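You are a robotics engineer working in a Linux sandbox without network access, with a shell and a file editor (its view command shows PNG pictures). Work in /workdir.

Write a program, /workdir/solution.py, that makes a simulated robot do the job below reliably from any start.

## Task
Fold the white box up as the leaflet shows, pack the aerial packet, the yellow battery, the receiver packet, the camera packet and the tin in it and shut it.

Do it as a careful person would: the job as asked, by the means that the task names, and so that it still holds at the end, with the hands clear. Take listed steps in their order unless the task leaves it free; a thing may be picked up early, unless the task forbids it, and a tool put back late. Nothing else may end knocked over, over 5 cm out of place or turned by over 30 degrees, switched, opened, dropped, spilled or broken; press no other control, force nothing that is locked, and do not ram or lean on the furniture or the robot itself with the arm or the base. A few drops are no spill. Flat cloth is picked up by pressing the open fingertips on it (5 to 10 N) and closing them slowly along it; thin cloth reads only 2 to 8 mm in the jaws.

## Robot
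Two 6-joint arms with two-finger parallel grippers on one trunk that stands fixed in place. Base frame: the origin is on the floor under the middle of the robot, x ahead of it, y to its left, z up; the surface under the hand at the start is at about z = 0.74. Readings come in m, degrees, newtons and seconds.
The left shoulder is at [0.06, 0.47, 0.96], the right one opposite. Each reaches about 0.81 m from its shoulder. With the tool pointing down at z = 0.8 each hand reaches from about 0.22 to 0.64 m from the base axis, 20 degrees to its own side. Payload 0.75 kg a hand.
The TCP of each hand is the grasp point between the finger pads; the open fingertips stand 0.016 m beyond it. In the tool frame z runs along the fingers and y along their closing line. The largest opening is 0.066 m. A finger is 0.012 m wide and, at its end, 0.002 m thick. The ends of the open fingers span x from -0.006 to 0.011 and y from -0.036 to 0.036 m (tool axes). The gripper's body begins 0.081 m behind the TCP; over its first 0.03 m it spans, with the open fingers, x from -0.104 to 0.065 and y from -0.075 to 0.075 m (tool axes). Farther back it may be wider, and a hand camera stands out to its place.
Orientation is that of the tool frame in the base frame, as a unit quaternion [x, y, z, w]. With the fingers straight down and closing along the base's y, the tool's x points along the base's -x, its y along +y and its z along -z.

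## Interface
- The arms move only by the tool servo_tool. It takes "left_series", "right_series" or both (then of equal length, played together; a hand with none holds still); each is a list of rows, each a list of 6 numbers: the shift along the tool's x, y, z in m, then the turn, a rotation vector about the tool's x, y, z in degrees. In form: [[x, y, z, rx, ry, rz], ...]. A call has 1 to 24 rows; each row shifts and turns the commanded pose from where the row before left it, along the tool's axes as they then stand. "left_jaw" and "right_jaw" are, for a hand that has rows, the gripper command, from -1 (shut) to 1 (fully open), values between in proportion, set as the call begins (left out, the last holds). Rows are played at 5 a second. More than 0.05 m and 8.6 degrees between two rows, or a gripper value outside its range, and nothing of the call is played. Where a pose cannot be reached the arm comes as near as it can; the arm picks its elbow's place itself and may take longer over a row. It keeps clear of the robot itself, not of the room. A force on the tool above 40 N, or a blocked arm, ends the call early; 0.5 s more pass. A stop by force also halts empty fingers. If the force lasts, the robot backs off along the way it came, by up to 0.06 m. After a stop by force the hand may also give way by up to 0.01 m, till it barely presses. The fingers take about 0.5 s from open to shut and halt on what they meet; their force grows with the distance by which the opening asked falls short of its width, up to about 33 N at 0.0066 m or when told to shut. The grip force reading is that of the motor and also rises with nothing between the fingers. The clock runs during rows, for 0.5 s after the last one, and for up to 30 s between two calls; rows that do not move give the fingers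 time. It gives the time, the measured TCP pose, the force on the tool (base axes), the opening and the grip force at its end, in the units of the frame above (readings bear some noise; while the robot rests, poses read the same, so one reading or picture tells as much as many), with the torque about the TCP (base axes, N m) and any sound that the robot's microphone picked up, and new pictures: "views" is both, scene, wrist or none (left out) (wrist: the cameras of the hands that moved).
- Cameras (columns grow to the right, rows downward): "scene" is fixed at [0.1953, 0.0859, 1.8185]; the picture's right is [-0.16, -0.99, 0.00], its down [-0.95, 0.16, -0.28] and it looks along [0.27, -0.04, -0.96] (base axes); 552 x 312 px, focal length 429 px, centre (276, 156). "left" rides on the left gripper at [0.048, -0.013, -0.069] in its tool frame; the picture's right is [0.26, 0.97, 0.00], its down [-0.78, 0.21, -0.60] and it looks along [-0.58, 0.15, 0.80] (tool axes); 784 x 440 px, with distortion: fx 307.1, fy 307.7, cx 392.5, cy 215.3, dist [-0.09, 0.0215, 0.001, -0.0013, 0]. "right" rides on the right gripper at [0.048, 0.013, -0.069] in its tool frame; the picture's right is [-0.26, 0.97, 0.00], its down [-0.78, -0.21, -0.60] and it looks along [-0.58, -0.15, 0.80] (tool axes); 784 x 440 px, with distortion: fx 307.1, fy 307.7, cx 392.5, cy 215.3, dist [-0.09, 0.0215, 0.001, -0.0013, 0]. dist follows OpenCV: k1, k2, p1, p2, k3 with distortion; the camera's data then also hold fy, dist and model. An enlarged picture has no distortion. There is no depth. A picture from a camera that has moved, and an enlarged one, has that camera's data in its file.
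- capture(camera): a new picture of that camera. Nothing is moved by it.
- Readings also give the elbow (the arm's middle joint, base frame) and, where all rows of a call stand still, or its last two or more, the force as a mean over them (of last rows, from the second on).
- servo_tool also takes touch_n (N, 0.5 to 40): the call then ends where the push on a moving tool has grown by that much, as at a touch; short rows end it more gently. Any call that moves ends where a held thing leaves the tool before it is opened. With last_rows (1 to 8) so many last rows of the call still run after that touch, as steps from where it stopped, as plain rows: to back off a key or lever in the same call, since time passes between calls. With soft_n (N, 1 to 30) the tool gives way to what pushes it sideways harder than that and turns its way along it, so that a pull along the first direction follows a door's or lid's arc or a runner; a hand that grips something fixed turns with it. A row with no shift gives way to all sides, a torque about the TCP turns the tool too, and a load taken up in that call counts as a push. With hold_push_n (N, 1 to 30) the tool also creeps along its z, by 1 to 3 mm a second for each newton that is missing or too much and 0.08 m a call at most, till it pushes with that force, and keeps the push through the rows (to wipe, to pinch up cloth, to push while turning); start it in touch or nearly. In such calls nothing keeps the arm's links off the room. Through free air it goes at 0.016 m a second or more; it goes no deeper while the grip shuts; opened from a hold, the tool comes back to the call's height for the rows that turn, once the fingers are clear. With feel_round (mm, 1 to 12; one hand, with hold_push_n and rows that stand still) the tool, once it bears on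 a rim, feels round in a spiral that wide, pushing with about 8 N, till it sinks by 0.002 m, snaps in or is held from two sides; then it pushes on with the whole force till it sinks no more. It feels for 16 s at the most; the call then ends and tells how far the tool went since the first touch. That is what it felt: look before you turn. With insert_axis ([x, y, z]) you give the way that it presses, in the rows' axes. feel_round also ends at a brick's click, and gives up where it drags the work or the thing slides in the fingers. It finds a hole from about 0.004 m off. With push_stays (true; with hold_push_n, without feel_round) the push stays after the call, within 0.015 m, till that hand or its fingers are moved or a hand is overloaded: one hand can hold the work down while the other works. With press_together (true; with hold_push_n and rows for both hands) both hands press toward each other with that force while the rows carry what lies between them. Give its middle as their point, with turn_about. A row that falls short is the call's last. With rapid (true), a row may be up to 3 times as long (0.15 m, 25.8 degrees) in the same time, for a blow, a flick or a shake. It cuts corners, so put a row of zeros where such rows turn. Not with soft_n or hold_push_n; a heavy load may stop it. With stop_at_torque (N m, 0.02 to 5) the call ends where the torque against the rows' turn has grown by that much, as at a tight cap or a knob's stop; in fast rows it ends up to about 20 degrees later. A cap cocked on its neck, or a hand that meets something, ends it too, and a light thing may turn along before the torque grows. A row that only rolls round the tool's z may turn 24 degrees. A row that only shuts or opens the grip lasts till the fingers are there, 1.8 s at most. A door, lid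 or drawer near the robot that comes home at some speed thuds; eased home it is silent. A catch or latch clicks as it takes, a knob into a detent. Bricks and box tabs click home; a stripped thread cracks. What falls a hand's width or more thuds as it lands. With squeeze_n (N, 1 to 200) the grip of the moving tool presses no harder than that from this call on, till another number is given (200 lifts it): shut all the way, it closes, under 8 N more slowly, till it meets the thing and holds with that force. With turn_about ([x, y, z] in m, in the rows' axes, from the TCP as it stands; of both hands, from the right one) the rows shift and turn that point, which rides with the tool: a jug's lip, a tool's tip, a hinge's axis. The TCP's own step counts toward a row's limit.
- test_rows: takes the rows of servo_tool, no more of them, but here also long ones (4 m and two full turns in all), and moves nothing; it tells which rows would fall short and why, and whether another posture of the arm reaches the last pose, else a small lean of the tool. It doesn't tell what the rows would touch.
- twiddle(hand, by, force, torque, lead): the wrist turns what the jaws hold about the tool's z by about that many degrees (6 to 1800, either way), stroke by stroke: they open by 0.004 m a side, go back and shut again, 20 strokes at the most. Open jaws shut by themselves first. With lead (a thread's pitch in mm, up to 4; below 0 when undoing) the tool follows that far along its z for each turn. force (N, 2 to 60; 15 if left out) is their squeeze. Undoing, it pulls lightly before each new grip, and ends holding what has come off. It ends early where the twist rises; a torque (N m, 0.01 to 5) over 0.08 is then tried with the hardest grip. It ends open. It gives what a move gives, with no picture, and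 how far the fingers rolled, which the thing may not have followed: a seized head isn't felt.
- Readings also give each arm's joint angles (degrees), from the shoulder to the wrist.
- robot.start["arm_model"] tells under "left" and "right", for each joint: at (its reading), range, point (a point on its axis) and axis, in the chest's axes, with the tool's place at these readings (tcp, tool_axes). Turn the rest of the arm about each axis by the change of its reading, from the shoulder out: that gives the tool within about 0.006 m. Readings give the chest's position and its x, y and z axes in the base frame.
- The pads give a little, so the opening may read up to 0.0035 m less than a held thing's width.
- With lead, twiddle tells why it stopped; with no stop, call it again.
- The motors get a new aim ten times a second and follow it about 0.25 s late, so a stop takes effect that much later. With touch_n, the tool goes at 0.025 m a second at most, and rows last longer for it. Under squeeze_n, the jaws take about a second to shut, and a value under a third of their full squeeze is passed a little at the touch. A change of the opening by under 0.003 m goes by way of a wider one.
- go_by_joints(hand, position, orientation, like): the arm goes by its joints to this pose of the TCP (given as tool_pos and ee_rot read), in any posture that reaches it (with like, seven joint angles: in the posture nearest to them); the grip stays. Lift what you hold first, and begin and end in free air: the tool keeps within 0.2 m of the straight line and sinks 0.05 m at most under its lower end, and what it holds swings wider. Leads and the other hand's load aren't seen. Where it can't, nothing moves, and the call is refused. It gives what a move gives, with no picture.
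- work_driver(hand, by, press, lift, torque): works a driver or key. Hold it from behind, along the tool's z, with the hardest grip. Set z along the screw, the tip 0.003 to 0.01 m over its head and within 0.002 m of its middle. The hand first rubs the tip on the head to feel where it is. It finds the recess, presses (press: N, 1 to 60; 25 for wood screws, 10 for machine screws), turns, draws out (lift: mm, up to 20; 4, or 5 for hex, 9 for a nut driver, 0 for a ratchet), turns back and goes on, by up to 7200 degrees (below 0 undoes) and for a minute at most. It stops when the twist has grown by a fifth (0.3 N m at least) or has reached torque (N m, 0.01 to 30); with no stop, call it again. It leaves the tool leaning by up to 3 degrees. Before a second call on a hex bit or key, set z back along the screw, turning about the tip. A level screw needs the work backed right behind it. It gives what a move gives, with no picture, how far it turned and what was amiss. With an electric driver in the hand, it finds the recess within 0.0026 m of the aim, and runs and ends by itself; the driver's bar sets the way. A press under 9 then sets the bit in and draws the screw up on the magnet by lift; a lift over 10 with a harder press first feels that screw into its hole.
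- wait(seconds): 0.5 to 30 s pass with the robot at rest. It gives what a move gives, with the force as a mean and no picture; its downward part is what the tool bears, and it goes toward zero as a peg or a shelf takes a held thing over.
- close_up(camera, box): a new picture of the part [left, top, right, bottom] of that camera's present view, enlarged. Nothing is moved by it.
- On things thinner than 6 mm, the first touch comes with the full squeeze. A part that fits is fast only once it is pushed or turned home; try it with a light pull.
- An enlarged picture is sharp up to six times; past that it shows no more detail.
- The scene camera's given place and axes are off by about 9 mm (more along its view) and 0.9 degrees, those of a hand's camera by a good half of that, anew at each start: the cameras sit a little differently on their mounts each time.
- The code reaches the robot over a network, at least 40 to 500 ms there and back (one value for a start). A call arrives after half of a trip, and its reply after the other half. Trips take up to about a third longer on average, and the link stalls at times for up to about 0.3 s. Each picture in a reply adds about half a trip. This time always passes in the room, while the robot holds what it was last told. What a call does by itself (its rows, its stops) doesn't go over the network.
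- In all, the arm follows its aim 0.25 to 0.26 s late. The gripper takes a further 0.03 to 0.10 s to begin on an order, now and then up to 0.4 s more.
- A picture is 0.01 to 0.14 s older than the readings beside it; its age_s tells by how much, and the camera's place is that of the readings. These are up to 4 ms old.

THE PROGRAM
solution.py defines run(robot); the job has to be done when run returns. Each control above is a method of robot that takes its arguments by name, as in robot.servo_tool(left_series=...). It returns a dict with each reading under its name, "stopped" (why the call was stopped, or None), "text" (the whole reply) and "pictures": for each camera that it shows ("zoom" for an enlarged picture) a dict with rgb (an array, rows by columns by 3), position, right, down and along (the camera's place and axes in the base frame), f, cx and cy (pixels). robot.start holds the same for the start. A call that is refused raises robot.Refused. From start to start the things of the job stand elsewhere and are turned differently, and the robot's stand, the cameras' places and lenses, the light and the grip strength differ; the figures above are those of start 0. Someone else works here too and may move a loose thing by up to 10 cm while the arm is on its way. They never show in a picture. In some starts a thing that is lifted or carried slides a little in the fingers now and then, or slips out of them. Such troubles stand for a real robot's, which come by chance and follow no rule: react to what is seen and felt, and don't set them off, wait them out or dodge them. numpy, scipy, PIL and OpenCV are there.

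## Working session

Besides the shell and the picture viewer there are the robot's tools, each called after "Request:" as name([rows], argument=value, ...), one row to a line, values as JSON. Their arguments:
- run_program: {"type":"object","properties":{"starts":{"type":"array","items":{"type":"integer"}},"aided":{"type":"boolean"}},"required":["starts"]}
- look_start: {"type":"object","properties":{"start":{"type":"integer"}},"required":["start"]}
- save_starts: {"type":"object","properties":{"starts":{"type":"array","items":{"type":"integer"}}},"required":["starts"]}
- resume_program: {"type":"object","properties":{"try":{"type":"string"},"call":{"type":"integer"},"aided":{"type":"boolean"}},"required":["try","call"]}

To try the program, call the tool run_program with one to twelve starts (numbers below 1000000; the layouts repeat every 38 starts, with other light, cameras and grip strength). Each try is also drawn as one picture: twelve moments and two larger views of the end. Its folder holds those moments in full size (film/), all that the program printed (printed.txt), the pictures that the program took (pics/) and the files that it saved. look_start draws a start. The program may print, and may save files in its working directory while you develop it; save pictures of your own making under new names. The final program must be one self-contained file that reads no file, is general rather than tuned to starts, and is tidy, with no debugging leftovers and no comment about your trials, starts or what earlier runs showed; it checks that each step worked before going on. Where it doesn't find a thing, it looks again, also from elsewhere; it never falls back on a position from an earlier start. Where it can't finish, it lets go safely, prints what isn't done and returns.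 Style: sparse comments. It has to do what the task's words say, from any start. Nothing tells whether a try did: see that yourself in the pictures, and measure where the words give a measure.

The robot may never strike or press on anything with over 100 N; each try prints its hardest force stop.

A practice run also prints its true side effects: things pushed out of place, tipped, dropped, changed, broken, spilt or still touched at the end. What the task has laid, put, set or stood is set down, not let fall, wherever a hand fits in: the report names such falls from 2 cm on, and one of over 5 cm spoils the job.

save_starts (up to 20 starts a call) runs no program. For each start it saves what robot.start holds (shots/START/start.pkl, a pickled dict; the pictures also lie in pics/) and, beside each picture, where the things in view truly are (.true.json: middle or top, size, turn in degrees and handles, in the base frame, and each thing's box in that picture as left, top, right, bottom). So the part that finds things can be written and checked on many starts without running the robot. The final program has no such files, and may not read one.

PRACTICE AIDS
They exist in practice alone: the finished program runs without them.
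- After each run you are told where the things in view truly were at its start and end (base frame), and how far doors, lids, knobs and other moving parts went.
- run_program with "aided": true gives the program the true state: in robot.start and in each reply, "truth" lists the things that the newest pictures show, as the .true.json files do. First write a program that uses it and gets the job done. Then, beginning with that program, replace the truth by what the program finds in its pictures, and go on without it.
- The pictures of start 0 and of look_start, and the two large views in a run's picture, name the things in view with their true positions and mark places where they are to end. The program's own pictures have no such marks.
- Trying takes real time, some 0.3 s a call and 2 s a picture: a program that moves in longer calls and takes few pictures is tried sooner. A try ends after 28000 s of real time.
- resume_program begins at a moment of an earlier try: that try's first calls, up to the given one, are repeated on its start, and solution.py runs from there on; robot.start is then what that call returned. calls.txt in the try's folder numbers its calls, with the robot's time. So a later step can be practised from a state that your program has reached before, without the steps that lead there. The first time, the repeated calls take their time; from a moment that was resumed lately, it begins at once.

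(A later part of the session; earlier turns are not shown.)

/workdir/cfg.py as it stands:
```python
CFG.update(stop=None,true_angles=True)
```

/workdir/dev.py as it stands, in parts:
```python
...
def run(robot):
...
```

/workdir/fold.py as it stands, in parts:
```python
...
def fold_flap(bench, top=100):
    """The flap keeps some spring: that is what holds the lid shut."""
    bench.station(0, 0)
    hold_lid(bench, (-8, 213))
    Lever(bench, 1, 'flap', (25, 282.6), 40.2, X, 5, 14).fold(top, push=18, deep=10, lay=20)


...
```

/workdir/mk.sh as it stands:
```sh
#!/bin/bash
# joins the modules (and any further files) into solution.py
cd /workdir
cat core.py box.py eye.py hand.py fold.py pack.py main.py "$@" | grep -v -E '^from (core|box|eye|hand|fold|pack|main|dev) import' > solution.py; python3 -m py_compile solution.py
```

```bash
cd /workdir && export OMP_NUM_THREADS=1 OPENBLAS_NUM_THREADS=1; (python3 mock.py $(seq 0 18) > /tmp/m1.txt 2>&1 &  python3 mock.py $(seq 19 37) > /tmp/m2.txt 2>&1; wait); cat /tmp/m1.txt /tmp/m2.txt | grep -v '^  ' | cut -c1-260; cat /tmp/m1.txt /tmp/m2.txt | grep '^  ' | sed -E 's/^ +[0-9]+: call [0-9]+ //; s/(hands|platform|stretched|limit|singular) [^'"'"']*/\1/g' | sort | uniq -c | sort -rn | head -40
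```

```text
0 calls 632 time 961 pictures 53 cpu 8 [] transfers 6
1 calls 679 time 1030 pictures 57 cpu 8 [] transfers 8
2 calls 623 time 949 pictures 52 cpu 8 ['no truth for yellow battery', 'no truth for yellow battery'] transfers 6
3 calls 606 time 923 pictures 51 cpu 9 [] transfers 5
4 calls 656 time 999 pictures 55 cpu 10 [] transfers 7
5 calls 663 time 1003 pictures 57 cpu 11 [] transfers 7
6 calls 631 time 960 pictures 53 cpu 11 [] transfers 6
7 calls 659 time 1003 pictures 56 cpu 12 [] transfers 7
8 calls 652 time 987 pictures 55 cpu 10 [] transfers 7
9 calls 607 time 928 pictures 51 cpu 8 [] transfers 5
10 calls 670 time 1010 pictures 58 cpu 8 [] transfers 7
11 calls 656 time 996 pictures 55 cpu 10 [] transfers 7
12 calls 671 time 1012 pictures 59 cpu 11 [] transfers 7
13 calls 663 time 1004 pictures 57 cpu 8 [] transfers 7
14 calls 630 time 957 pictures 53 cpu 7 [] transfers 6
15 calls 577 time 856 pictures 52 cpu 9 ['Trying again: the camera packet cannot be reached', 'Trying again: the camera packet cannot be reached', 'Trying again: the camera packet cannot be reached', 'Trying again: the camera packet cannot be reached'] transfe
16 calls 628 time 955 pictures 53 cpu 8 [] transfers 6
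17 calls 679 time 1026 pictures 58 cpu 8 [] transfers 8
18 calls 653 time 991 pictures 55 cpu 9 [] transfers 7
19 calls 673 time 1016 pictures 56 cpu 10 [] transfers 8
20 calls 678 time 1026 pictures 57 cpu 9 [] transfers 8
21 calls 608 time 927 pictures 51 cpu 8 [] transfers 5
22 calls 669 time 1010 pictures 56 cpu 8 [] transfers 8
23 calls 635 time 967 pictures 54 cpu 7 [] transfers 6
24 calls 656 time 993 pictures 55 cpu 9 ['no truth for tin'] transfers 7
25 calls 636 time 965 pictures 54 cpu 10 [] transfers 6
26 calls 833 time 1253 pictures 67 cpu 12 [] transfers 9
27 calls 669 time 1012 pictures 56 cpu 9 [] transfers 8
Traceback (most recent call last):
core.Trouble: a pose is out of reach
     28 right ['hands'] ['fold_flap:253', 'fold:116']
     28 right ['hands'] ['fold_flap:253', 'fold:112', 'swing:90']
     28 left ['hands'] ['fold_flap:253', 'fold:116']
     28 left ['hands'] ['fold_flap:253', 'fold:112', 'swing:90']
      3 left ['stretched'] ['wide_view:140', 'travel:70', 'rise:67']
      3 left ['stretched'] ['calibrate:203', 'travel:71']
      1 right ['stretched'] ['retreat:111']
      1 right ['stretched'] ['calibrate:203', 'travel:71']
      1 right ['platform'] ['fold_side:130', 'fold:109', 'leave:78']
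      1 right ['platform'] ['fold_side:130', 'fold:105', 'pry:64']
      1 right ['platform'] ['fold_side:130', 'fold:104', 'meet:57']
      1 right ['platform'] ['fold_side:130', 'fold:104', 'meet:51']
      1 right ['platform'] ['fold_side:130', 'fold:104', 'meet:48']
      1 right ['hands'] ['station:246', 'slide:252', 'let_go:102']
      1 left ['hands'] ['pack:213', 'park:78', 'let_go:102']
      1   File "/workdir/mock.py", line 96, in <module>
      1   File "/workdir/hand.py", line 113, in retreat
      1   File "/workdir/dev.py", line 123, in run
      1   File "/workdir/core.py", line 305, in move
      1   File "/workdir/core.py", line 225, in commands
      1     ~~~~~~~~~~~~~~~~~^^
      1     ~~~~~~~~~~~~~^^^^^^^^^^^^^^^^^^^^^^^^^^^^^^^^^^^^^^^^^^^^^^^^^^^^^^^^^^^^^^^^^^^^^^^^^^^^^^^^^^
      1     with contextlib.redirect_stdout(sys.stdout if '-v' in sys.argv else buf): dev.run(M)
      1     self.rig.move({arm: [(back, R), (np.r_[back[:2], max(back[2], TABLE + 0.14)], R)]}, step=0.015)
      1     raise Trouble('a pose is out of reach')
      1     planned = {a: a.commands(fine[a]) for a in paths}
      1     job.bench.retreat(); job.bench.park(*job.bench.rig.arms.values())
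      1                   ~~~~~~~~~~^^^^^^^^^
      1                                                                               ~~~~~~~^^^
```

```bash
cd /workdir && cat old/f2.py | head -120; cat old/e24.py old/e28.py old/e29.py | head -80
```

```text
def raise_lid(g,b):
    L,R=g.arms['left'],g.arms['right']
    RR=frame(lean(90,20),Y)
    g.travel(R,tpose(b,[0,-20,130],RR)); press(g,b,R,[0,-20],RR,25)
    s=Lever(g,b,L,R,'lid',(0,129.6),Y,154.5,X,0)
    g.travel(L,s.pose((190,110))); g.move({L:s.pose((190,60))},jaws={L:1})
    look(g,b,'left',(3,1)); s.meet(30); s.pry(10,30); s.swing(70,0,8,15,False); print(s.log,short(g,'back','lid','flap'),boxs(g))
    s.go([s.pose((146*cos(t),146*sin(t)),sh=12) for t in (55,40)]+[s.pose((165,100),sh=12),s.pose((175,160),sh=12)],step=0.02,free=True)
    g.move({L:[LP(g,b,(320,120),40),LP(g,b,(290,58),62)]},jaws={L:-1},step=0.02)
    g.move({L:[LP(g,b,p,al) for p,al in (((245,58),62),((215,108),65),((168,138),65),((140,46),62),((141,30),52),((140,6),47),((121,7),47))]},step=0.015,free=False); lnote(g,b,'wedge')
    for t in (25,45,60): backpush(g,b,t,0.6); lnote(g,b,t)
    g.move({L:[LP(g,b,(125,18),54),LP(g,b,(150,20),54)],R:held(b,R)},step=0.015); lnote(g,b,'set')
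    unpress(g,b,R,90); park(g,R)
def LP(g,b,p,al,F=(0,0),w=0): return forced(None,tpose(b,[0,*p],padrot(Y,al,0,X),w,-Y),b.R@np.r_[0,F])
def RP(g,b,p,al,F=(0,0),w=0): return forced(None,tpose(b,[0,*p],padrot(-Y,al,0,X),w,-Y),b.R@np.r_[0,F])
def lnote(g,b,t):
    L,R=g.arms['left'],g.arms['right']
    print(t,I(b.inv(padof(L,-b.R@Y,L.width))[1:]),I((b.R.T@L.feel())[1:]),I(b.inv(padof(R,-b.R@Y,R.width))[1:]),I((b.R.T@R.feel())[1:]),short(g,'back','lid','flap','near back ear'),boxs(g))
def backpush(g,b,t,share):
    L,R=g.arms['left'],g.arms['right']
    T=np.interp(t,[10,90],[4,5]); F=np.array([-T*sin(t),0.5*T*cos(t)])
    g.move({L:LP(g,b,(81.6+37*cos(t),1.5+37*sin(t)),np.interp(t,[10,50],[47,60]),F),R:held(b,R,-F[0]*share*Y)},step=0.008,free=False)
def shut(g,b):
    L,R=g.arms['left'],g.arms['right']
    g.travel(R,RP(g,b,(-125,110),50)); look(g,b,'right',(3,1))
    g.move({R:[RP(g,b,(-105,42),50),RP(g,b,(-84,42),50)]},step=0.02); R.held=R.goal; R.down=0
    g.move({L:[LP(g,b,(175,30),60),LP(g,b,(185,22),72,w=66)]},jaws={L:1},step=0.02)
    for p,al,F in (((135,18),72,0),((120,20),73,2),((108,24),75,4),((96,28),77,6),((83,31),78,6),((83,33),55,6),((83,34),35,6)):
        g.move({L:LP(g,b,p,al,(-F,-2*(al<50)),66),R:held(b,R,F*0.8*Y)},step=0.008,turn=4,free=False)
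    g.move({L:LP(g,b,(87,35),35,(0,-2),66),R:held(b,R)},step=0.004,free=False); lnote(g,b,'eased')
    def C(la,f,r=26): t=90+la; return np.array([81.6+153*cos(t)+r*cos(t+f)+1.5*sin(t+f)-1,49.5+153*sin(t)+r*sin(t+f)-1.5*cos(t+f)-1.8])
    g.move({R:[RP(g,b,(-125,44),50),RP(g,b,(-120,130),63,w=36),RP(g,b,C(56,52),63,w=36)]},step=0.02,jaws={R:jawv(36)})
    for p,F,l in ((C(69,52),0,35),(C(69,72),3,35),(C(70,88),6,34),(C(71,97),8,33),((-66,70),11,32),((-66,62),11,28),((-66,55),11,24)):
        g.move({R:RP(g,b,p,63,(F,-1-2*(F>10)),36),L:LP(g,b,(85,35),l,(-0.7*F,-2),66)},step=0.004,turn=4,free=False); lnote(g,b,I(p))
    if not MOCK and ang(g,'lid')<75: return
    g.move({R:RP(g,b,(-74,57),63,w=36),L:LP(g,b,(87,34),23,(0,-4),66)},step=0.004,free=False); lnote(g,b,'off')
    g.move({R:[RP(g,b,(-95,70),60,w=36),RP(g,b,(-100,110),40)]},step=0.015); lnote(g,b,'out')
    g.move({R:[RP(g,b,(-55,95),40),RP(g,b,(-55,52),40,(0,-4)),RP(g,b,(-55,47),40,(0,-12))]},jaws={R:-1},step=0.008,free=False); lnote(g,b,'pressed')
    g.move({L:[LP(g,b,(95,45),19,w=66),LP(g,b,(100,110),19,w=66)]},step=0.015)
    g.move({R:[RP(g,b,(-55,55),40),RP(g,b,(-55,120),40)]},step=0.01); lnote(g,b,'free')
    park(g,L,R); g.take(g.robot.wait(seconds=30)); lnote(g,b,'end'); print(angs(g))
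def run(robot):
    g,b=begin(robot,9); L,R=g.arms['left'],g.arms['right']
    RR=frame(lean(65,42),-Y)
    g.travel(R,tpose(b,[0,190,130],RR)); press(g,b,R,[-10,215],RR,26)
    flip(g,b,L,R,'flap',(25,282.6),Y,40.2,X,168,N=18,tilt=5,sh=14,dwell=20,deep=10,lay=40)
    park(g,L); unpress(g,b,R); park(g,R)
def run(robot):
    g,b=begin(robot,9); L,R=g.arms['left'],g.arms['right']
    RR=frame(lean(65,42),-Y)
    g.travel(R,tpose(b,[0,190,130],RR)); press(g,b,R,[-10,215],RR,26)
    flip(g,b,L,R,'flap',(25,282.6),Y,40.2,X,100,N=18,tilt=5,sh=14,dwell=0,deep=10,lay=20)
    park(g,L); unpress(g,b,R); park(g,R)
    raise_lid(g,b); shut(g,b)
def run(robot):
    g,b=begin(robot,9); shut(g,b)
```

```bash
cd /workdir && sed -i 's/hold_lid(bench, (-8, 213))/hold_lid(bench, (-14, 208))/' fold.py && ./mk.sh dev.py
```

```text
(no output)
```

Request:
run_program(starts=[4,9,24,33], aided=true)

```text
start 4: the program ran to its end; ended at 959 s after 652 calls; force stops 0; side effects: none; picture: runs/055_start4/film.png
truly, at the start (base frame, m): white box middle [0.39, -0.062, 0.741], turned 30.0 degrees; aerial packet middle [0.468, 0.285, 0.751], turned 86.0 degrees; white box inside top [0.389, -0.061, 0.743], turned 30.0 degrees; yellow battery middle [0.448, -0.33, 0.75], turned -164.0 degrees; receiver packet middle [0.296, 0.417, 0.75], turned -54.0 degrees; camera packet middle [0.442, 0.44, 0.751], turned 147.0 degrees; tin middle [0.609, -0.253, 0.751], turned -76.0 degrees; white box right lid wing middle [0.384, 0.177, 0.741], turned to 0.0 degrees (shut 90.0, open 0.0); white box left side middle [0.282, -0.126, 0.741], turned to 0.0 degrees (shut 90.0, open 0.0); white box right back ear middle [0.445, 0.092, 0.741], turned to 0.0 degrees (shut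 90.0, open 0.0); white box lid middle [0.286, 0.116, 0.741], turned to -0.0 degrees (shut 90.0, open 0.0); white box front wall middle [0.444, -0.153, 0.741], turned to -0.0 degrees (shut 90.0, open 0.0); white box left front ear middle [0.336, -0.218, 0.741], turned to -0.0 degrees (shut 90.0, open 0.0); white box back wall middle [0.337, 0.029, 0.741], turned to -0.0 degrees (shut 90.0, open 0.0); white box lid flap middle [0.237, 0.199, 0.741], turned to 0.0 degrees (shut 90.0, open 0.0); white box left back ear middle [0.229, -0.035, 0.741], turned to 0.0 degrees (shut 90.0, open 0.0)
truly, at the end (base frame, m): white box middle [0.404, -0.055, 0.741], turned -2.0 degrees; white box inside top [0.404, -0.053, 0.743], turned -2.0 degrees; yellow battery middle [0.503, -0.338, 0.75], turned -164.0 degrees; receiver packet middle [0.296, 0.417, 0.75], turned -54.0 degrees; camera packet middle [0.442, 0.44, 0.751], turned 147.0 degrees; tin middle [0.609, -0.253, 0.751], turned -76.0 degrees; white box wall top middle [0.401, -0.163, 0.785], turned to 39.6 degrees (shut 90.0, open 0.0); white box inner wall middle [0.402, -0.14, 0.794], turned to 70.5 degrees (shut 90.0, open 0.0); white box lid flap middle [0.412, 0.248, 0.742], turned to 0.0 degrees (shut 90.0, open 0.0); white box front wall middle [0.401, -0.15, 0.761], turned to 55.6 degrees (shut 90.0, open 0.0); white box left front ear middle [0.327, -0.132, 0.768], turned to 87.9 degrees (shut 90.0, open 0.0); white box lid middle [0.41, 0.151, 0.742], turned to -0.0 degrees (shut 90.0, open 0.0); white box left lid wing middle [0.294, 0.158, 0.742], turned to 0.1 degrees (shut 90.0, open 0.0); white box right front ear middle [0.478, -0.138, 0.769], turned to 84.7 degrees (shut 90.0, open 0.0); white box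 right lid wing middle [0.525, 0.151, 0.742], turned to 0.1 degrees (shut 90.0, open 0.0); white box left side middle [0.3, -0.052, 0.766], turned to 84.1 degrees (shut 90.0, open 0.0)
truly, parts that move: white box right lid wing turns from 90 (shut) to 0 (open) degrees: 0 at the start, 0 to 0.1 on the way, 0.1 at the end; white box left side turns from 90 (shut) to 0 (open) degrees: 0 at the start, 0 to 140.8 on the way, 84.1 at the end; white box right back ear turns from 90 (shut) to 0 (open) degrees: 0 at the start, -5.4 to 170.4 on the way, 90.7 at the end; white box lid turns from 90 (shut) to 0 (open) degrees: -0 at the start, -0.3 to -0 on the way, -0 at the end; white box front wall turns from 90 (shut) to 0 (open) degrees: -0 at the start, -0.1 to 97.9 on the way, 55.6 at the end; white box left front ear turns from 90 (shut) to 0 (open) degrees: -0 at the start, -13 to 159.5 on the way, 87.9 at the end; white box back wall turns from 90 (shut) to 0 (open) degrees: -0 at the start, -0 to 1.9 on the way, 0 at the end; white box lid flap turns from 90 (shut) to 0 (open) degrees: 0 at the start, -0.1 to 0 on the way, 0 at the end
   0 == find the blank and the things t=0
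  36 == make room for the folding t=43
  61 transfer aerial packet True [272 306 11]
  85 transfer yellow battery True [-36 -303 10]
  85 == fold the sides up t=104
 168 survey FS=81(82)
 187 pry near side (15, 20) False turned 14 push 14 FS=82 FFE=-1 FBE=-1
 211 survey NS=79(5)
 251 survey NS=83(84)
 251 == turn the ears in t=362
 279 survey FS=82(82) FFE=84(85)
 300 survey NS=83(84) NFE=87(88)
 329 survey FS=82(82) FBE=88(51)
 353 survey FS=69 FBE=88(73)
 391 survey FS=81(82) FBE=91(92)
 413 survey NS=83(84) NBE=88(51)
 429 survey NS=83(84) NBE=87(46)
 449 survey NS=83(84) NBE=88(89)
 449 == lock the front wall t=669
 477 pry front (12, 35) False turned 30 push 14 front=12 rim=38 inner=14 NS=84 NFE=88 NBE=88 FS=82 FFE=84 FBE=91
 488 pry front (13, 35) False turned 5 push 10 rim=28 inner=6 NS=84 NFE=88 NBE=88 FS=82 FFE=84 FBE=91
Trying again: the inner wall is stuck
 518 survey front=60(56) rim=50(35) inner=10(1)
Trying again: the inner wall is stuck
 563 survey front=57(56) rim=48(35) inner=8(21)
 586   TRACK FAILED
Trying again: the box is not where it was
 591 survey front=50(49) rim=34(34) inner=21(21)
 648 survey front=62(56) rim=52(40) inner=11(71)
 648 FAILED Trouble('it would not stay') ensure:1699 < front:1724 < run:1880

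start 9: the program ran to its end; ended at 809 s after 575 calls; force stops 0; side effects: none; picture: runs/055_start9/film.png
truly, at the start (base frame, m): white box middle [0.406, -0.065, 0.741], turned -5.0 degrees; aerial packet middle [0.555, 0.364, 0.751], turned 133.0 degrees; white box inside top [0.407, -0.064, 0.743], turned -5.0 degrees; yellow battery middle [0.314, -0.41, 0.75], turned 108.0 degrees; receiver packet middle [0.301, 0.372, 0.75], turned -95.0 degrees; camera packet middle [0.367, 0.508, 0.751], turned -70.0 degrees; tin middle [0.48, -0.374, 0.751], turned -159.0 degrees; white box lid flap middle [0.432, 0.236, 0.741], turned to 0.0 degrees (shut 90.0, open 0.0); white box lid middle [0.424, 0.14, 0.741], turned to 0.0 degrees (shut 90.0, open 0.0); white box left lid wing middle [0.309, 0.153, 0.741], turned to 0.0 degrees (shut 90.0, open 0.0); white box right lid wing middle [0.539, 0.134, 0.741], turned to 0.0 degrees (shut 90.0, open 0.0); white box left front ear middle [0.272, -0.162, 0.741], turned to -0.0 degrees (shut 90.0, open 0.0); white box back wall middle [0.415, 0.04, 0.741], turned to -0.0 degrees (shut 90.0, open 0.0); white box front wall middle [0.397, -0.171, 0.741], turned to -0.0 degrees (shut 90.0, open 0.0); white box wall top middle [0.395, -0.198, 0.741], turned to -0.0 degrees (shut 90.0, open 0.0); white box left side middle [0.281, -0.055, 0.741], turned to 0.0 degrees (shut 90.0, open 0.0)
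truly, at the end (base frame, m): white box middle [0.385, -0.038, 0.741], turned 0.0 degrees; aerial packet middle [0.555, 0.364, 0.751], turned 133.0 degrees; white box inside top [0.385, -0.036, 0.743], turned 0.0 degrees; yellow battery middle [0.314, -0.41, 0.75], turned 108.0 degrees; receiver packet middle [0.301, 0.372, 0.75], turned -95.0 degrees; camera packet middle [0.367, 0.508, 0.751], turned -70.0 degrees; tin middle [0.48, -0.374, 0.751], turned -159.0 degrees; white box lid flap middle [0.384, 0.265, 0.742], turned to 0.1 degrees (shut 90.0, open 0.0); white box inner wall middle [0.385, -0.197, 0.75], turned to 1.0 degrees (shut 90.0, open 0.0); white box wall top middle [0.385, -0.171, 0.742], turned to 14.4 degrees (shut 90.0, open 0.0); white box lid middle [0.384, 0.168, 0.742], turned to -0.0 degrees (shut 90.0, open 0.0); white box left front ear middle [0.31, -0.117, 0.768], turned to 88.5 degrees (shut 90.0, open 0.0); white box front wall middle [0.385, -0.144, 0.742], turned to 0.1 degrees (shut 90.0, open 0.0); white box left lid wing middle [0.269, 0.171, 0.742], turned to 0.1 degrees (shut 90.0, open 0.0); white box right front ear middle [0.461, -0.119, 0.77], turned to 83.8 degrees (shut 90.0, open 0.0); white box right lid wing middle [0.5, 0.172, 0.742], turned to 0.0 degrees (shut 90.0, open 0.0)
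truly, parts that move: white box lid flap turns from 90 (shut) to 0 (open) degrees: 0 at the start, -0.1 to 0.2 on the way, 0.1 at the end; white box lid turns from 90 (shut) to 0 (open) degrees: 0 at the start, -0.2 to 0.4 on the way, -0 at the end; white box left lid wing turns from 90 (shut) to 0 (open) degrees: 0 at the start, 0 to 0.1 on the way, 0.1 at the end; white box right lid wing turns from 90 (shut) to 0 (open) degrees: 0 at the start, 0 to 0.1 on the way, 0 at the end; white box left front ear turns from 90 (shut) to 0 (open) degrees: -0 at the start, -20.5 to 164.4 on the way, 88.5 at the end; white box back wall turns from 90 (shut) to 0 (open) degrees: -0 at the start, -1.2 to 0.2 on the way, 0 at the end; white box front wall turns from 90 (shut) to 0 (open) degrees: -0 at the start, -2.7 to 8.9 on the way, 0.1 at the end; white box wall top turns from 90 (shut) to 0 (open) degrees: -0 at the start, -0.1 to 32.8 on the way, 14.4 at the end
   0 == find the blank and the things t=0
  36 == make room for the folding t=42
  37 == fold the sides up t=44
 117 survey FS=81(82)
 135 pry near side (15, 20) False turned 13 push 15 FS=82 FBE=-1
 153 pry near side (16, 20) False turned 16 push 16 front=1 FS=82 FBE=-1
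 175 survey NS=80(10)
 198 survey NS=84(86)
 198 == turn the ears in t=292
 226 survey FS=82(82) FFE=85(85)
 248 survey NS=85(86) NFE=89(90)
 277 survey FS=82(82) FBE=88(39)
 318 survey FS=82(82) FBE=90(90)
 339 survey NS=83(84) NBE=89(89)
 339 == lock the front wall t=516
 366 pry front (12, 35) False turned 30 push 13 rim=12 inner=-2 NS=84 NFE=89 NBE=89 FS=82 FFE=84 FBE=90
 378 pry front (13, 35) False turned 9 push 12 rim=32 inner=9 NS=84 NFE=89 NBE=89 FS=82 FFE=84 FBE=90
 389 pry front (14, 35) False turned 1 push 13 rim=26 inner=7 NS=84 NFE=89 NBE=89 FS=82 FFE=84 FBE=90
Trying again: the front wall did not lift
 397 survey front=1 rim=7(15) inner=7(1)
 414 pry front (12, 35) False turned 4 push 12 rim=28 inner=7 NS=84 NFE=89 NBE=89 FS=82 FFE=84 FBE=90
 425 pry front (13, 35) False turned 1 push 11 rim=25 inner=6 NS=84 NFE=89 NBE=89 FS=82 FFE=84 FBE=90
 436 pry front (14, 35) False turned 1 push 12 rim=26 inner=6 NS=84 NFE=89 NBE=89 FS=82 FFE=84 FBE=90
Trying again: the front wall did not lift
 444 survey front=-0 rim=15(14) inner=1(1)
 478 pry front (12, 35) False turned 13 push 11 front=2 rim=33 inner=10 NS=84 NFE=89 NBE=88 FS=82 FFE=84 FBE=90
 488 pry front (13, 35) False turned 5 push 12 rim=28 inner=7 NS=84 NFE=89 NBE=88 FS=82 FFE=84 FBE=90
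 499 pry front (14, 35) False turned 1 push 11 rim=26 inner=6 NS=84 NFE=89 NBE=88 FS=82 FFE=84 FBE=90
Trying again: the front wall did not lift
 507 survey front=-0 rim=15(14) inner=1(1)
 542 pry front (12, 35) False turned 10 push 12 rim=30 inner=9 NS=84 NFE=89 NBE=88 FS=82 FFE=84 FBE=90
 552 pry front (13, 35) False turned 1 push 9 rim=22 inner=4 NS=84 NFE=89 NBE=88 FS=82 FFE=84 FBE=89
 563 pry front (14, 35) False turned 1 push 13 rim=25 inner=6 NS=84 NFE=89 NBE=88 FS=82 FFE=84 FBE=89
Trying again: the front wall did not lift
 571 survey front=0 rim=15 inner=1(1)
 571 FAILED Trouble('it would not stay') ensure:1699 < front:1724 < run:1880

start 24: the program crashed; ended at 47 s after 29 calls; force stops 0; side effects: none; picture: runs/055_start24/film.png
truly, at the start (base frame, m): white box middle [0.412, -0.004, 0.741], turned 156.0 degrees; aerial packet middle [0.514, 0.416, 0.751], turned -180.0 degrees; white box inside top [0.411, -0.006, 0.743], turned 156.0 degrees; yellow battery middle [0.54, -0.279, 0.75], turned 3.0 degrees; receiver packet middle [0.35, 0.418, 0.75], turned -70.0 degrees; camera packet middle [0.561, 0.234, 0.751], turned 0.0 degrees; white box right front ear middle [0.342, 0.145, 0.741], turned to -0.0 degrees (shut 90.0, open 0.0); white box inner wall middle [0.478, 0.141, 0.741], turned to -0.0 degrees (shut 90.0, open 0.0); white box back wall middle [0.368, -0.101, 0.741], turned to -0.0 degrees (shut 90.0, open 0.0); white box wall top middle [0.467, 0.117, 0.741], turned to -0.0 degrees (shut 90.0, open 0.0); white box lid middle [0.326, -0.192, 0.741], turned to 0.0 degrees (shut 90.0, open 0.0); white box front wall middle [0.455, 0.092, 0.741], turned to -0.0 degrees (shut 90.0, open 0.0); white box right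 back ear middle [0.254, -0.048, 0.741], turned to 0.0 degrees (shut 90.0, open 0.0); white box right lid wing middle [0.22, -0.147, 0.741], turned to 0.0 degrees (shut 90.0, open 0.0); white box left back ear middle [0.482, -0.152, 0.741], turned to 0.0 degrees (shut 90.0, open 0.0); white box right side middle [0.297, 0.048, 0.741], turned to 0.0 degrees (shut 90.0, open 0.0)
truly, at the end (base frame, m): white box middle [0.412, -0.004, 0.741], turned 156.0 degrees; aerial packet middle [0.514, 0.416, 0.751], turned -180.0 degrees; white box inside top [0.411, -0.006, 0.743], turned 156.0 degrees; yellow battery middle [0.54, -0.279, 0.75], turned 3.0 degrees; receiver packet middle [0.35, 0.418, 0.75], turned -70.0 degrees; camera packet middle [0.561, 0.234, 0.751], turned 0.0 degrees; tin middle [0.528, -0.368, 0.751], turned -152.0 degrees; white box front wall middle [0.455, 0.092, 0.741], turned to -0.0 degrees (shut 90.0, open 0.0); white box left front ear middle [0.57, 0.041, 0.741], turned to -0.0 degrees (shut 90.0, open 0.0); white box wall top middle [0.467, 0.117, 0.741], turned to -0.0 degrees (shut 90.0, open 0.0); white box left side middle [0.526, -0.056, 0.741], turned to 0.0 degrees (shut 90.0, open 0.0); white box inner wall middle [0.478, 0.141, 0.741], turned to -0.0 degrees (shut 90.0, open 0.0); white box back wall middle [0.368, -0.101, 0.741], turned to -0.0 degrees (shut 90.0, open 0.0); white box right front ear middle [0.342, 0.145, 0.741], turned to -0.0 degrees (shut 90.0, open 0.0); white box left back ear middle [0.482, -0.152, 0.741], turned to 0.0 degrees (shut 90.0, open 0.0); white box right side middle [0.297, 0.048, 0.741], turned to 0.0 degrees (shut 90.0, open 0.0)
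truly, parts that move: white box right front ear turns from 90 (shut) to 0 (open) degrees: -0 at the start, -0 to -0 on the way, -0 at the end; white box inner wall turns from 90 (shut) to 0 (open) degrees: -0 at the start, -0 to -0 on the way, -0 at the end; white box back wall turns from 90 (shut) to 0 (open) degrees: -0 at the start, -0 to -0 on the way, -0 at the end; white box wall top turns from 90 (shut) to 0 (open) degrees: -0 at the start, -0 to -0 on the way, -0 at the end; white box lid turns from 90 (shut) to 0 (open) degrees: 0 at the start, 0 to 0 on the way, 0 at the end; white box front wall turns from 90 (shut) to 0 (open) degrees: -0 at the start, -0 to -0 on the way, -0 at the end; white box right back ear turns from 90 (shut) to 0 (open) degrees: 0 at the start, 0 to 0 on the way, 0 at the end; white box right lid wing turns from 90 (shut) to 0 (open) degrees: 0 at the start, 0 to 0 on the way, 0 at the end
   0 == find the blank and the things t=0
  28 FAILED Trouble('a pose is out of reach') commands:225 < move:305 < move:890 < rise:904 < travel:907 < wide_view:977 < search:1476 < find:1704 < run:1880
Traceback (most recent call last):
  File "solution.py", line 1886, in run
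    job.bench.retreat(); job.bench.park(*job.bench.rig.arms.values())
    ~~~~~~~~~~~~~~~~~^^
  File "solution.py", line 950, in retreat
    self.rig.move({arm: [(back, R), (np.r_[back[:2], max(back[2], TABLE + 0.14)], R)]}, step=0.015)
    ~~~~~~~~~~~~~^^^^^^^^^^^^^^^^^^^^^^^^^^^^^^^^^^^^^^^^^^^^^^^^^^^^^^^^^^^^^^^^^^^^^^^^^^^^^^^^^^
  File "solution.py", line 305, in move
    planned = {a: a.commands(fine[a]) for a in paths}
                  ~~~~~~~~~~^^^^^^^^^
  File "solution.py", line 225, in commands
    raise Trouble('a pose is out of reach')
<run_path>.Trouble: a pose is out of reach

start 33: the program crashed; ended at 22 s after 15 calls; force stops 0; side effects: none; picture: runs/055_start33/film.png
truly, at the start (base frame, m): white box middle [0.468, -0.106, 0.741], turned 37.0 degrees; aerial packet middle [0.567, 0.172, 0.751], turned 43.0 degrees; white box inside top [0.467, -0.105, 0.743], turned 37.0 degrees; yellow battery middle [0.334, -0.473, 0.75], turned 159.0 degrees; receiver packet middle [0.339, 0.286, 0.75], turned -27.0 degrees; camera packet middle [0.605, 0.072, 0.751], turned -84.0 degrees; tin middle [0.299, -0.583, 0.751], turned -25.0 degrees; white box left front ear middle [0.434, -0.268, 0.741], turned to -0.0 degrees (shut 90.0, open 0.0); white box left side middle [0.368, -0.182, 0.741], turned to 0.0 degrees (shut 90.0, open 0.0); white box inner wall middle [0.565, -0.233, 0.741], turned to -0.0 degrees (shut 90.0, open 0.0); white box wall top middle [0.549, -0.212, 0.741], turned to -0.0 degrees (shut 90.0, open 0.0); white box front wall middle [0.532, -0.19, 0.741], turned to -0.0 degrees (shut 90.0, open 0.0); white box left back ear middle [0.305, -0.098, 0.741], turned to 0.0 degrees (shut 90.0, open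 0.0); white box right front ear middle [0.633, -0.115, 0.741], turned to -0.0 degrees (shut 90.0, open 0.0)
truly, at the end (base frame, m): white box middle [0.468, -0.106, 0.741], turned 37.0 degrees; aerial packet middle [0.567, 0.172, 0.751], turned 43.0 degrees; white box inside top [0.467, -0.105, 0.743], turned 37.0 degrees; receiver packet middle [0.339, 0.286, 0.75], turned -27.0 degrees; camera packet middle [0.605, 0.072, 0.751], turned -84.0 degrees; tin middle [0.299, -0.583, 0.751], turned -25.0 degrees; white box front wall middle [0.532, -0.19, 0.741], turned to -0.0 degrees (shut 90.0, open 0.0); white box wall top middle [0.549, -0.212, 0.741], turned to -0.0 degrees (shut 90.0, open 0.0); white box right front ear middle [0.633, -0.115, 0.741], turned to -0.0 degrees (shut 90.0, open 0.0); white box right side middle [0.568, -0.03, 0.741], turned to 0.0 degrees (shut 90.0, open 0.0); white box inner wall middle [0.565, -0.233, 0.741], turned to -0.0 degrees (shut 90.0, open 0.0); white box back wall middle [0.404, -0.022, 0.741], turned to -0.0 degrees (shut 90.0, open 0.0); white box left front ear middle [0.434, -0.268, 0.741], turned to -0.0 degrees (shut 90.0, open 0.0); white box right back ear middle [0.504, 0.054, 0.741], turned to 0.0 degrees (shut 90.0, open 0.0); white box left side middle [0.368, -0.182, 0.741], turned to 0.0 degrees (shut 90.0, open 0.0); leaflet middle [0.783, -0.114, 0.873], turned -91.0 degrees
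truly, parts that move: white box left front ear turns from 90 (shut) to 0 (open) degrees: -0 at the start, -0 to -0 on the way, -0 at the end; white box left side turns from 90 (shut) to 0 (open) degrees: 0 at the start, 0 to 0 on the way, 0 at the end; white box inner wall turns from 90 (shut) to 0 (open) degrees: -0 at the start, -0 to -0 on the way, -0 at the end; white box wall top turns from 90 (shut) to 0 (open) degrees: -0 at the start, -0 to -0 on the way, -0 at the end; white box front wall turns from 90 (shut) to 0 (open) degrees: -0 at the start, -0 to -0 on the way, -0 at the end; white box left back ear turns from 90 (shut) to 0 (open) degrees: 0 at the start, 0 to 0 on the way, 0 at the end; white box right front ear turns from 90 (shut) to 0 (open) degrees: -0 at the start, -0 to -0 on the way, -0 at the end; white box right lid wing turns from 90 (shut) to 0 (open) degrees: 0 at the start, 0 to 0 on the way, 0 at the end
   0 == find the blank and the things t=0
  14 FAILED Trouble('a pose is out of reach') commands:225 < move:305 < move:890 < rise:904 < travel:907 < park:917 < find_box:1000 < calibrate:1035 < find:1702 < run:1880
Traceback (most recent call last):
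  File "solution.py", line 1886, in run
    job.bench.retreat(); job.bench.park(*job.bench.rig.arms.values())
    ~~~~~~~~~~~~~~~~~^^
  File "solution.py", line 950, in retreat
    self.rig.move({arm: [(back, R), (np.r_[back[:2], max(back[2], TABLE + 0.14)], R)]}, step=0.015)
    ~~~~~~~~~~~~~^^^^^^^^^^^^^^^^^^^^^^^^^^^^^^^^^^^^^^^^^^^^^^^^^^^^^^^^^^^^^^^^^^^^^^^^^^^^^^^^^^
  File "solution.py", line 305, in move
    planned = {a: a.commands(fine[a]) for a in paths}
                  ~~~~~~~~~~^^^^^^^^^
  File "solution.py", line 225, in commands
    raise Trouble('a pose is out of reach')
<run_path>.Trouble: a pose is out of reach
```

```bash
cd /workdir; grep -v '^ *[0-9]*     ' runs/055_start4/log.txt | cut -c1-190 | head -150
```

```text
   0 == find the blank and the things t=0
   5 shot r calibrate/find_box/wide_view true 
   5   accept 0.78 221 place [390.6 -62.3  30.6] err [ 0.6 -0.3  0.6] 
   8 shot r run/find/calibrate true 
   8   accept 0.65 126 place [388.  -65.1  30.9] err [-2.  -3.1  0.9] 
  11 shot r run/find/calibrate true 
  11   accept 0.57 112 place [387.9 -65.3  30.4] err [-2.1 -3.3  0.4] 
  14 shot r run/find/calibrate true 
  14   accept 0.78 135 place [388.  -65.4  30.3] err [-2.  -3.4  0.3] 
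  19 shot l calibrate/find_box/wide_view true 
  19   accept 0.65 176 place [391.3 -62.8  33.2] err [ 1.3 -0.8  3.2] 
  22 shot l run/find/calibrate true 
  22   accept 0.66 154 place [379.8 -60.9  30.5] err [-10.2   1.1   0.5] 
  25 shot l run/find/calibrate true 
  25   accept 0.61 120 place [379.3 -61.1  30.2] err [-10.7   0.9   0.2] 
  28 shot l run/find/calibrate true 
  28   accept 0.75 140 place [379.4 -61.3  30.2] err [-10.6   0.7   0.2] 
  28   things 
  28   things 
  32 shot l find/search/wide_view true 
  32   things aer [456 286]85 e[-12 1]-1 | rec [285 419]125 e[-11 2]-1 | cam [431 442]146 e[-11 2]-1
  36 shot r find/search/wide_view true 
  36   things yel [445 -334]18 e[-3 -4]2 | tin [605 -257]134 e[-4 -4]30
  36 == make room for the folding t=43
  37 CK stage t=44
  38 CK attempt t=46
  42 shot l <genexpr>/transfer/close_look true 
  42   things aer [457 285]86 e[-11 0]-0
  61 shot l <genexpr>/transfer/close_look true 
  61   things aer [460 340]162 e[-11 1]-0 | cam [432 441]147 e[-10 1]-0
  61 transfer aerial packet True [272 306 11]
  62 CK attempt t=77
  66 shot r <genexpr>/transfer/close_look true 
  66   things yel [446 -333]16 e[-2 -3]0 | tin [605 -257]34 e[-4 -4]-70
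  85 shot r <genexpr>/transfer/close_look true 
  85   things yel [501 -341]16 e[-2 -3]0 | tin [605 -257]81 e[-4 -4]-23
  85 transfer yellow battery True [-36 -303 10]
  85 == fold the sides up t=104
  86 CK stage t=106
  87 CK ensure t=107
  87 slide [379.4 -61.3  30.2] -> [398. -67.   0.]
 108 shot r station/slide/top_view true 
 108   accept 0.79 231 place [396.7 -75.2   3.8] err [-2.3 -3.2 -0.2] 
 108 slide [396.7 -75.2   3.8] -> [398. -67.   0.]
 122 shot r station/slide/top_view true 
 122   accept 0.74 223 place [402.  -69.2   1.1] err [-2.  -2.2  0.1] 
 127 hold l [-0 21 7] down 16 [-6 10 26]
 131 shot r fold_side/fold/look true 
 131   accept 0.90 133 place [403.5 -69.8   0.7] err [-1.5 -1.8 -0.3] FS=1(0)
 145 pry far side (15, 20) True turned 21 push 8 FS=19
 148 shot r fold_side/fold/look true FS=4
 148   accept 0.88 130 place [400.8 -71.5  -1.2] err [-0.2 -0.5 -0.2] FS=4(4)
 162 pry far side (10, 20) True turned 21 push 3 FS=24
 168 shot r ensure/survey/top_view true FS=82 FFE=-1 FBE=-1
 168   accept 0.77 140 place [400.1 -73.9  -1.7] err [-0.9 -1.9 -0.7] FS=81(82)
 168 survey FS=81(82)
 169 CK ensure t=230
 169 hold l [-1 22 7] down 16 [-1 -1 19]
 173 shot r fold_side/fold/look true FS=82 FFE=-1 FBE=-1
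 173   accept 0.95 140 place [400.  -74.7  -1.9] err [-1.  -2.7 -0.9] NS=0(0)
 187 pry near side (15, 20) False turned 14 push 14 FS=82 FFE=-1 FBE=-1
 190 shot r fold_side/fold/look true FS=82 FFE=-1 FBE=-1
 190   accept 0.94 134 place [402.3 -72.9  -0.8] err [-1.7 -3.9 -0.8] NS=0(0)
 205 pry near side (10, 20) True turned 21 push 11 NS=21 FS=82 FFE=-1 FBE=-1
 211 shot r ensure/survey/top_view true NS=5 FS=81 FFE=-1 FBE=-1
 211   accept 0.52 117 place [404.1 -71.8   1.1] err [-0.9 -2.8 -0.9] NS=79(5)
 211 survey NS=79(5)
 211 hold l [-2 22 7] down 16 [-4 7 23]
 215 shot r fold_side/fold/look true NS=5 FS=81 FFE=-1 FBE=-1
 215   accept 0.94 134 place [404.4 -72.8   1.1] err [-1.6 -3.8 -0.9] NS=5(5)
 230 pry near side (15, 20) True turned 24 push 14 NS=28 FS=81 FFE=-1 FBE=-1
 233 shot r fold_side/fold/look true NS=10 FS=81 FFE=-1 FBE=-1
 233   accept 0.92 130 place [405.3 -72.7   1.5] err [-1.7 -3.7 -0.5] NS=9(10)
 245 pry near side (10, 20) True turned 22 push 11 NS=30 FS=81 FFE=-1 FBE=-1
 251 shot r ensure/survey/top_view true NS=84 FS=81 FFE=-1 FBE=-1
 251   accept 0.71 158 place [405.5 -71.3   1.9] err [-1.5 -2.3 -0.1] NS=83(84)
 251 survey NS=83(84)
 251 == turn the ears in t=362
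 252 CK stage t=363
 253 CK ensure t=364
 259 hold l [0 54 7] down 12 [-4 4 21]
 263 shot r ensure/fold_ear/look true NS=84 FS=81 FFE=-1 FBE=-1
 263   accept 0.74 101 place [407.1 -73.7   1.7] err [-0.9 -0.7 -0.3] 
 279 shot r ensure/survey/top_view true NS=84 FS=82 FFE=85 FBE=-1
 279   accept 0.64 114 place [406.8 -76.2   1.2] err [-0.2 -2.2 -0.8] FS=82(82) FFE=84(85)
 279 survey FS=82(82) FFE=84(85)
 280 CK ensure t=408
 280 hold l [-1 57 7] down 12 [-2 3 18]
 284 shot r ensure/fold_ear/look true NS=84 FS=82 FBE=-1
 284   accept 0.78 109 place [406.4 -76.7   1. ] err [-0.6 -2.7 -1. ] 
 300 shot r ensure/survey/top_view true NS=84 NFE=88 FS=82 FFE=85 FBE=-1
 300   accept 0.61 153 place [407.4 -75.9   1.3] err [-1.6 -1.9 -0.7] NS=83(84) NFE=87(88)
 300 survey NS=83(84) NFE=87(88)
 301 CK ensure t=441
 307 hold r [0 -55 7] down 11 [-7 -8 22]
 312 shot l ensure/fold_ear/look true NS=84 NFE=88 FS=82 FFE=85 FBE=-1
 312   accept 0.60 56 place [402.3 -71.8   2. ] err [-6.7  0.2  0. ] 
 324 !! stopped in row 6 (left hand): the held thing left the tool; the commanded pose is now the measured o
 329 shot l ensure/survey/top_view true front=1 NS=84 NFE=88 FS=82 FFE=84 FBE=51
 329   accept 0.52 95 place [410.  -73.2  -1.7] err [-8.   1.8  0.3] FS=82(82) FBE=88(51)
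 329 survey FS=82(82) FBE=88(51)
 329 hold r [2 -57 7] down 11 [2 5 11]
 332 shot l ensure/fold_ear/look true front=1 NS=84 NFE=88 FS=82 FFE=84 FBE=51
 332   accept 0.61 73 place [410.9 -73.2  -1.8] err [-7.1  1.8  0.2] 
 345 shot l ensure/survey/top_view true NS=84 NFE=88 FS=69 FFE=84 FBE=73
 350 shot l survey/find_box/wide_view true NS=84 NFE=88 FS=69 FFE=84
 350   accept 0.62 135 place [423.4 -77.1 -11.8] err [-6.6  2.9  0.2] 
 353 shot l ensure/survey/top_view true NFE=88 FFE=84 FBE=73
 353   accept 0.56 119 place [423.5 -77.6 -11.7] err [-6.5  2.4  0.3] FS=69 FBE=88(73)
 353 survey FS=69 FBE=88(73)
 353 slide [423.5 -77.6 -11.7] -> [398. -67.   0.]
 370 shot r station/slide/top_view true NS=84 NFE=88 FS=69 FFE=84
 370   accept 0.69 198 place [404.5 -67.1  -2.3] err [-5.5  0.9 -0.3] 
 374 hold r [0 -54 7] down 11 [-6 -5 19]
 378 shot l ensure/fold_ear/look true NS=84 NFE=88 FS=69 FFE=84 FBE=73
 378   accept 0.55 67 place [403.2 -64.3  -2.2] err [-7.8  2.7 -0.2] 
 391 shot l ensure/survey/top_view true NS=84 NFE=88 FS=82 FFE=84 FBE=92
 391   accept 0.56 101 place [402.6 -64.7  -1.4] err [-7.4  1.3 -0.4] FS=81(82) FBE=91(92)
 391 survey FS=81(82) FBE=91(92)
 392 CK ensure t=582
 392 hold r [1 -54 7] down 11 [-4 1 19]
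 396 shot l ensure/fold_ear/look true NS=84 NFE=88 FS=82 FFE=84
 396   accept 0.36 45 place [402.1 -65.2  -1.2] err [-7.9  0.8 -0.2] 
 408 !! stopped in row 7 (left hand): the held thing left the tool; the commanded pose is now the measured o
 413 shot l ensure/survey/top_view true NS=84 NFE=87 NBE=51 FS=82 FFE=84 FBE=91
 413   accept 0.52 126 place [402.3 -68.7   2.9] err [-7.7  1.3 -0.1] NS=83(84) NBE=88(51)
 413 survey NS=83(84) NBE=88(51)
 413 hold r [2 -54 8] down 11 [3 4 6]
 416 shot l ensure/fold_ear/look true NS=84 NFE=87 NBE=51 FS=82 FFE=84
 416   accept 0.39 59 place [402.1 -69.3   3.2] err [-7.9  1.7  0.2] 
 429 shot l ensure/survey/top_view true NS=84 NFE=88 NBE=46 FS=82 FFE=84 FBE=91
 429   accept 0.51 125 place [407.1 -70.8   1.5] err [-7.9  2.2  0.5] NS=83(84) NBE=87(46)
 429 survey NS=83(84) NBE=87(46)
 429 hold r [-0 -55 8] down 11 [3 0 8]
 433 shot l ensure/fold_ear/look true NS=84 NFE=88 NBE=46 FS=82 FFE=84
 433   accept 0.38 61 place [407.1 -71.6   1.5] err [-7.9  1.4  0.5] 
 449 shot l ensure/survey/top_view true NS=84 NFE=88 NBE=89 FS=82 FFE=84 FBE=91
 449   accept 0.54 131 place [410.6 -72.3   0.5] err [-7.4  1.7  0.5] NS=83(84) NBE=88(89)
 449 survey NS=83(84) NBE=88(89)
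 449 == lock the front wall t=669
 450 CK stage t=670
 451 CK ensure t=671
 458 hold l [2 45 7] down 16 [-3 -0 22]
 463 shot r run/get_under/look true NS=84 NFE=88 NBE=88 FS=82 FFE=84 FBE=91
 463   accept 1.00 44 place [410.8 -72.4   0.6] err [-8.2  1.6  0.6] front=1(0)
 477 pry front (12, 35) False turned 30 push 14 front=12 rim=38 inner=14 NS=84 NFE=88 NBE=88 FS=82 FFE=84 FBE=91
 480 shot r run/get_under/look true rim=15 NS=84 NFE=88 NBE=88 FS=82 FFE=84 FBE=91
 480   accept 0.80 37 place [410.1 -71.8   0.6] err [-8.9  2.2  0.6] front=8(0)
 488 pry front (13, 35) False turned 5 push 10 rim=28 inner=6 NS=84 NFE=88 NBE=88 FS=82 FFE=84 FBE=91
 491 shot r run/get_under/look true front=1 rim=17 inner=1 NS=84 NFE=88 NBE=88 FS=82 FFE=84 FBE=91
```

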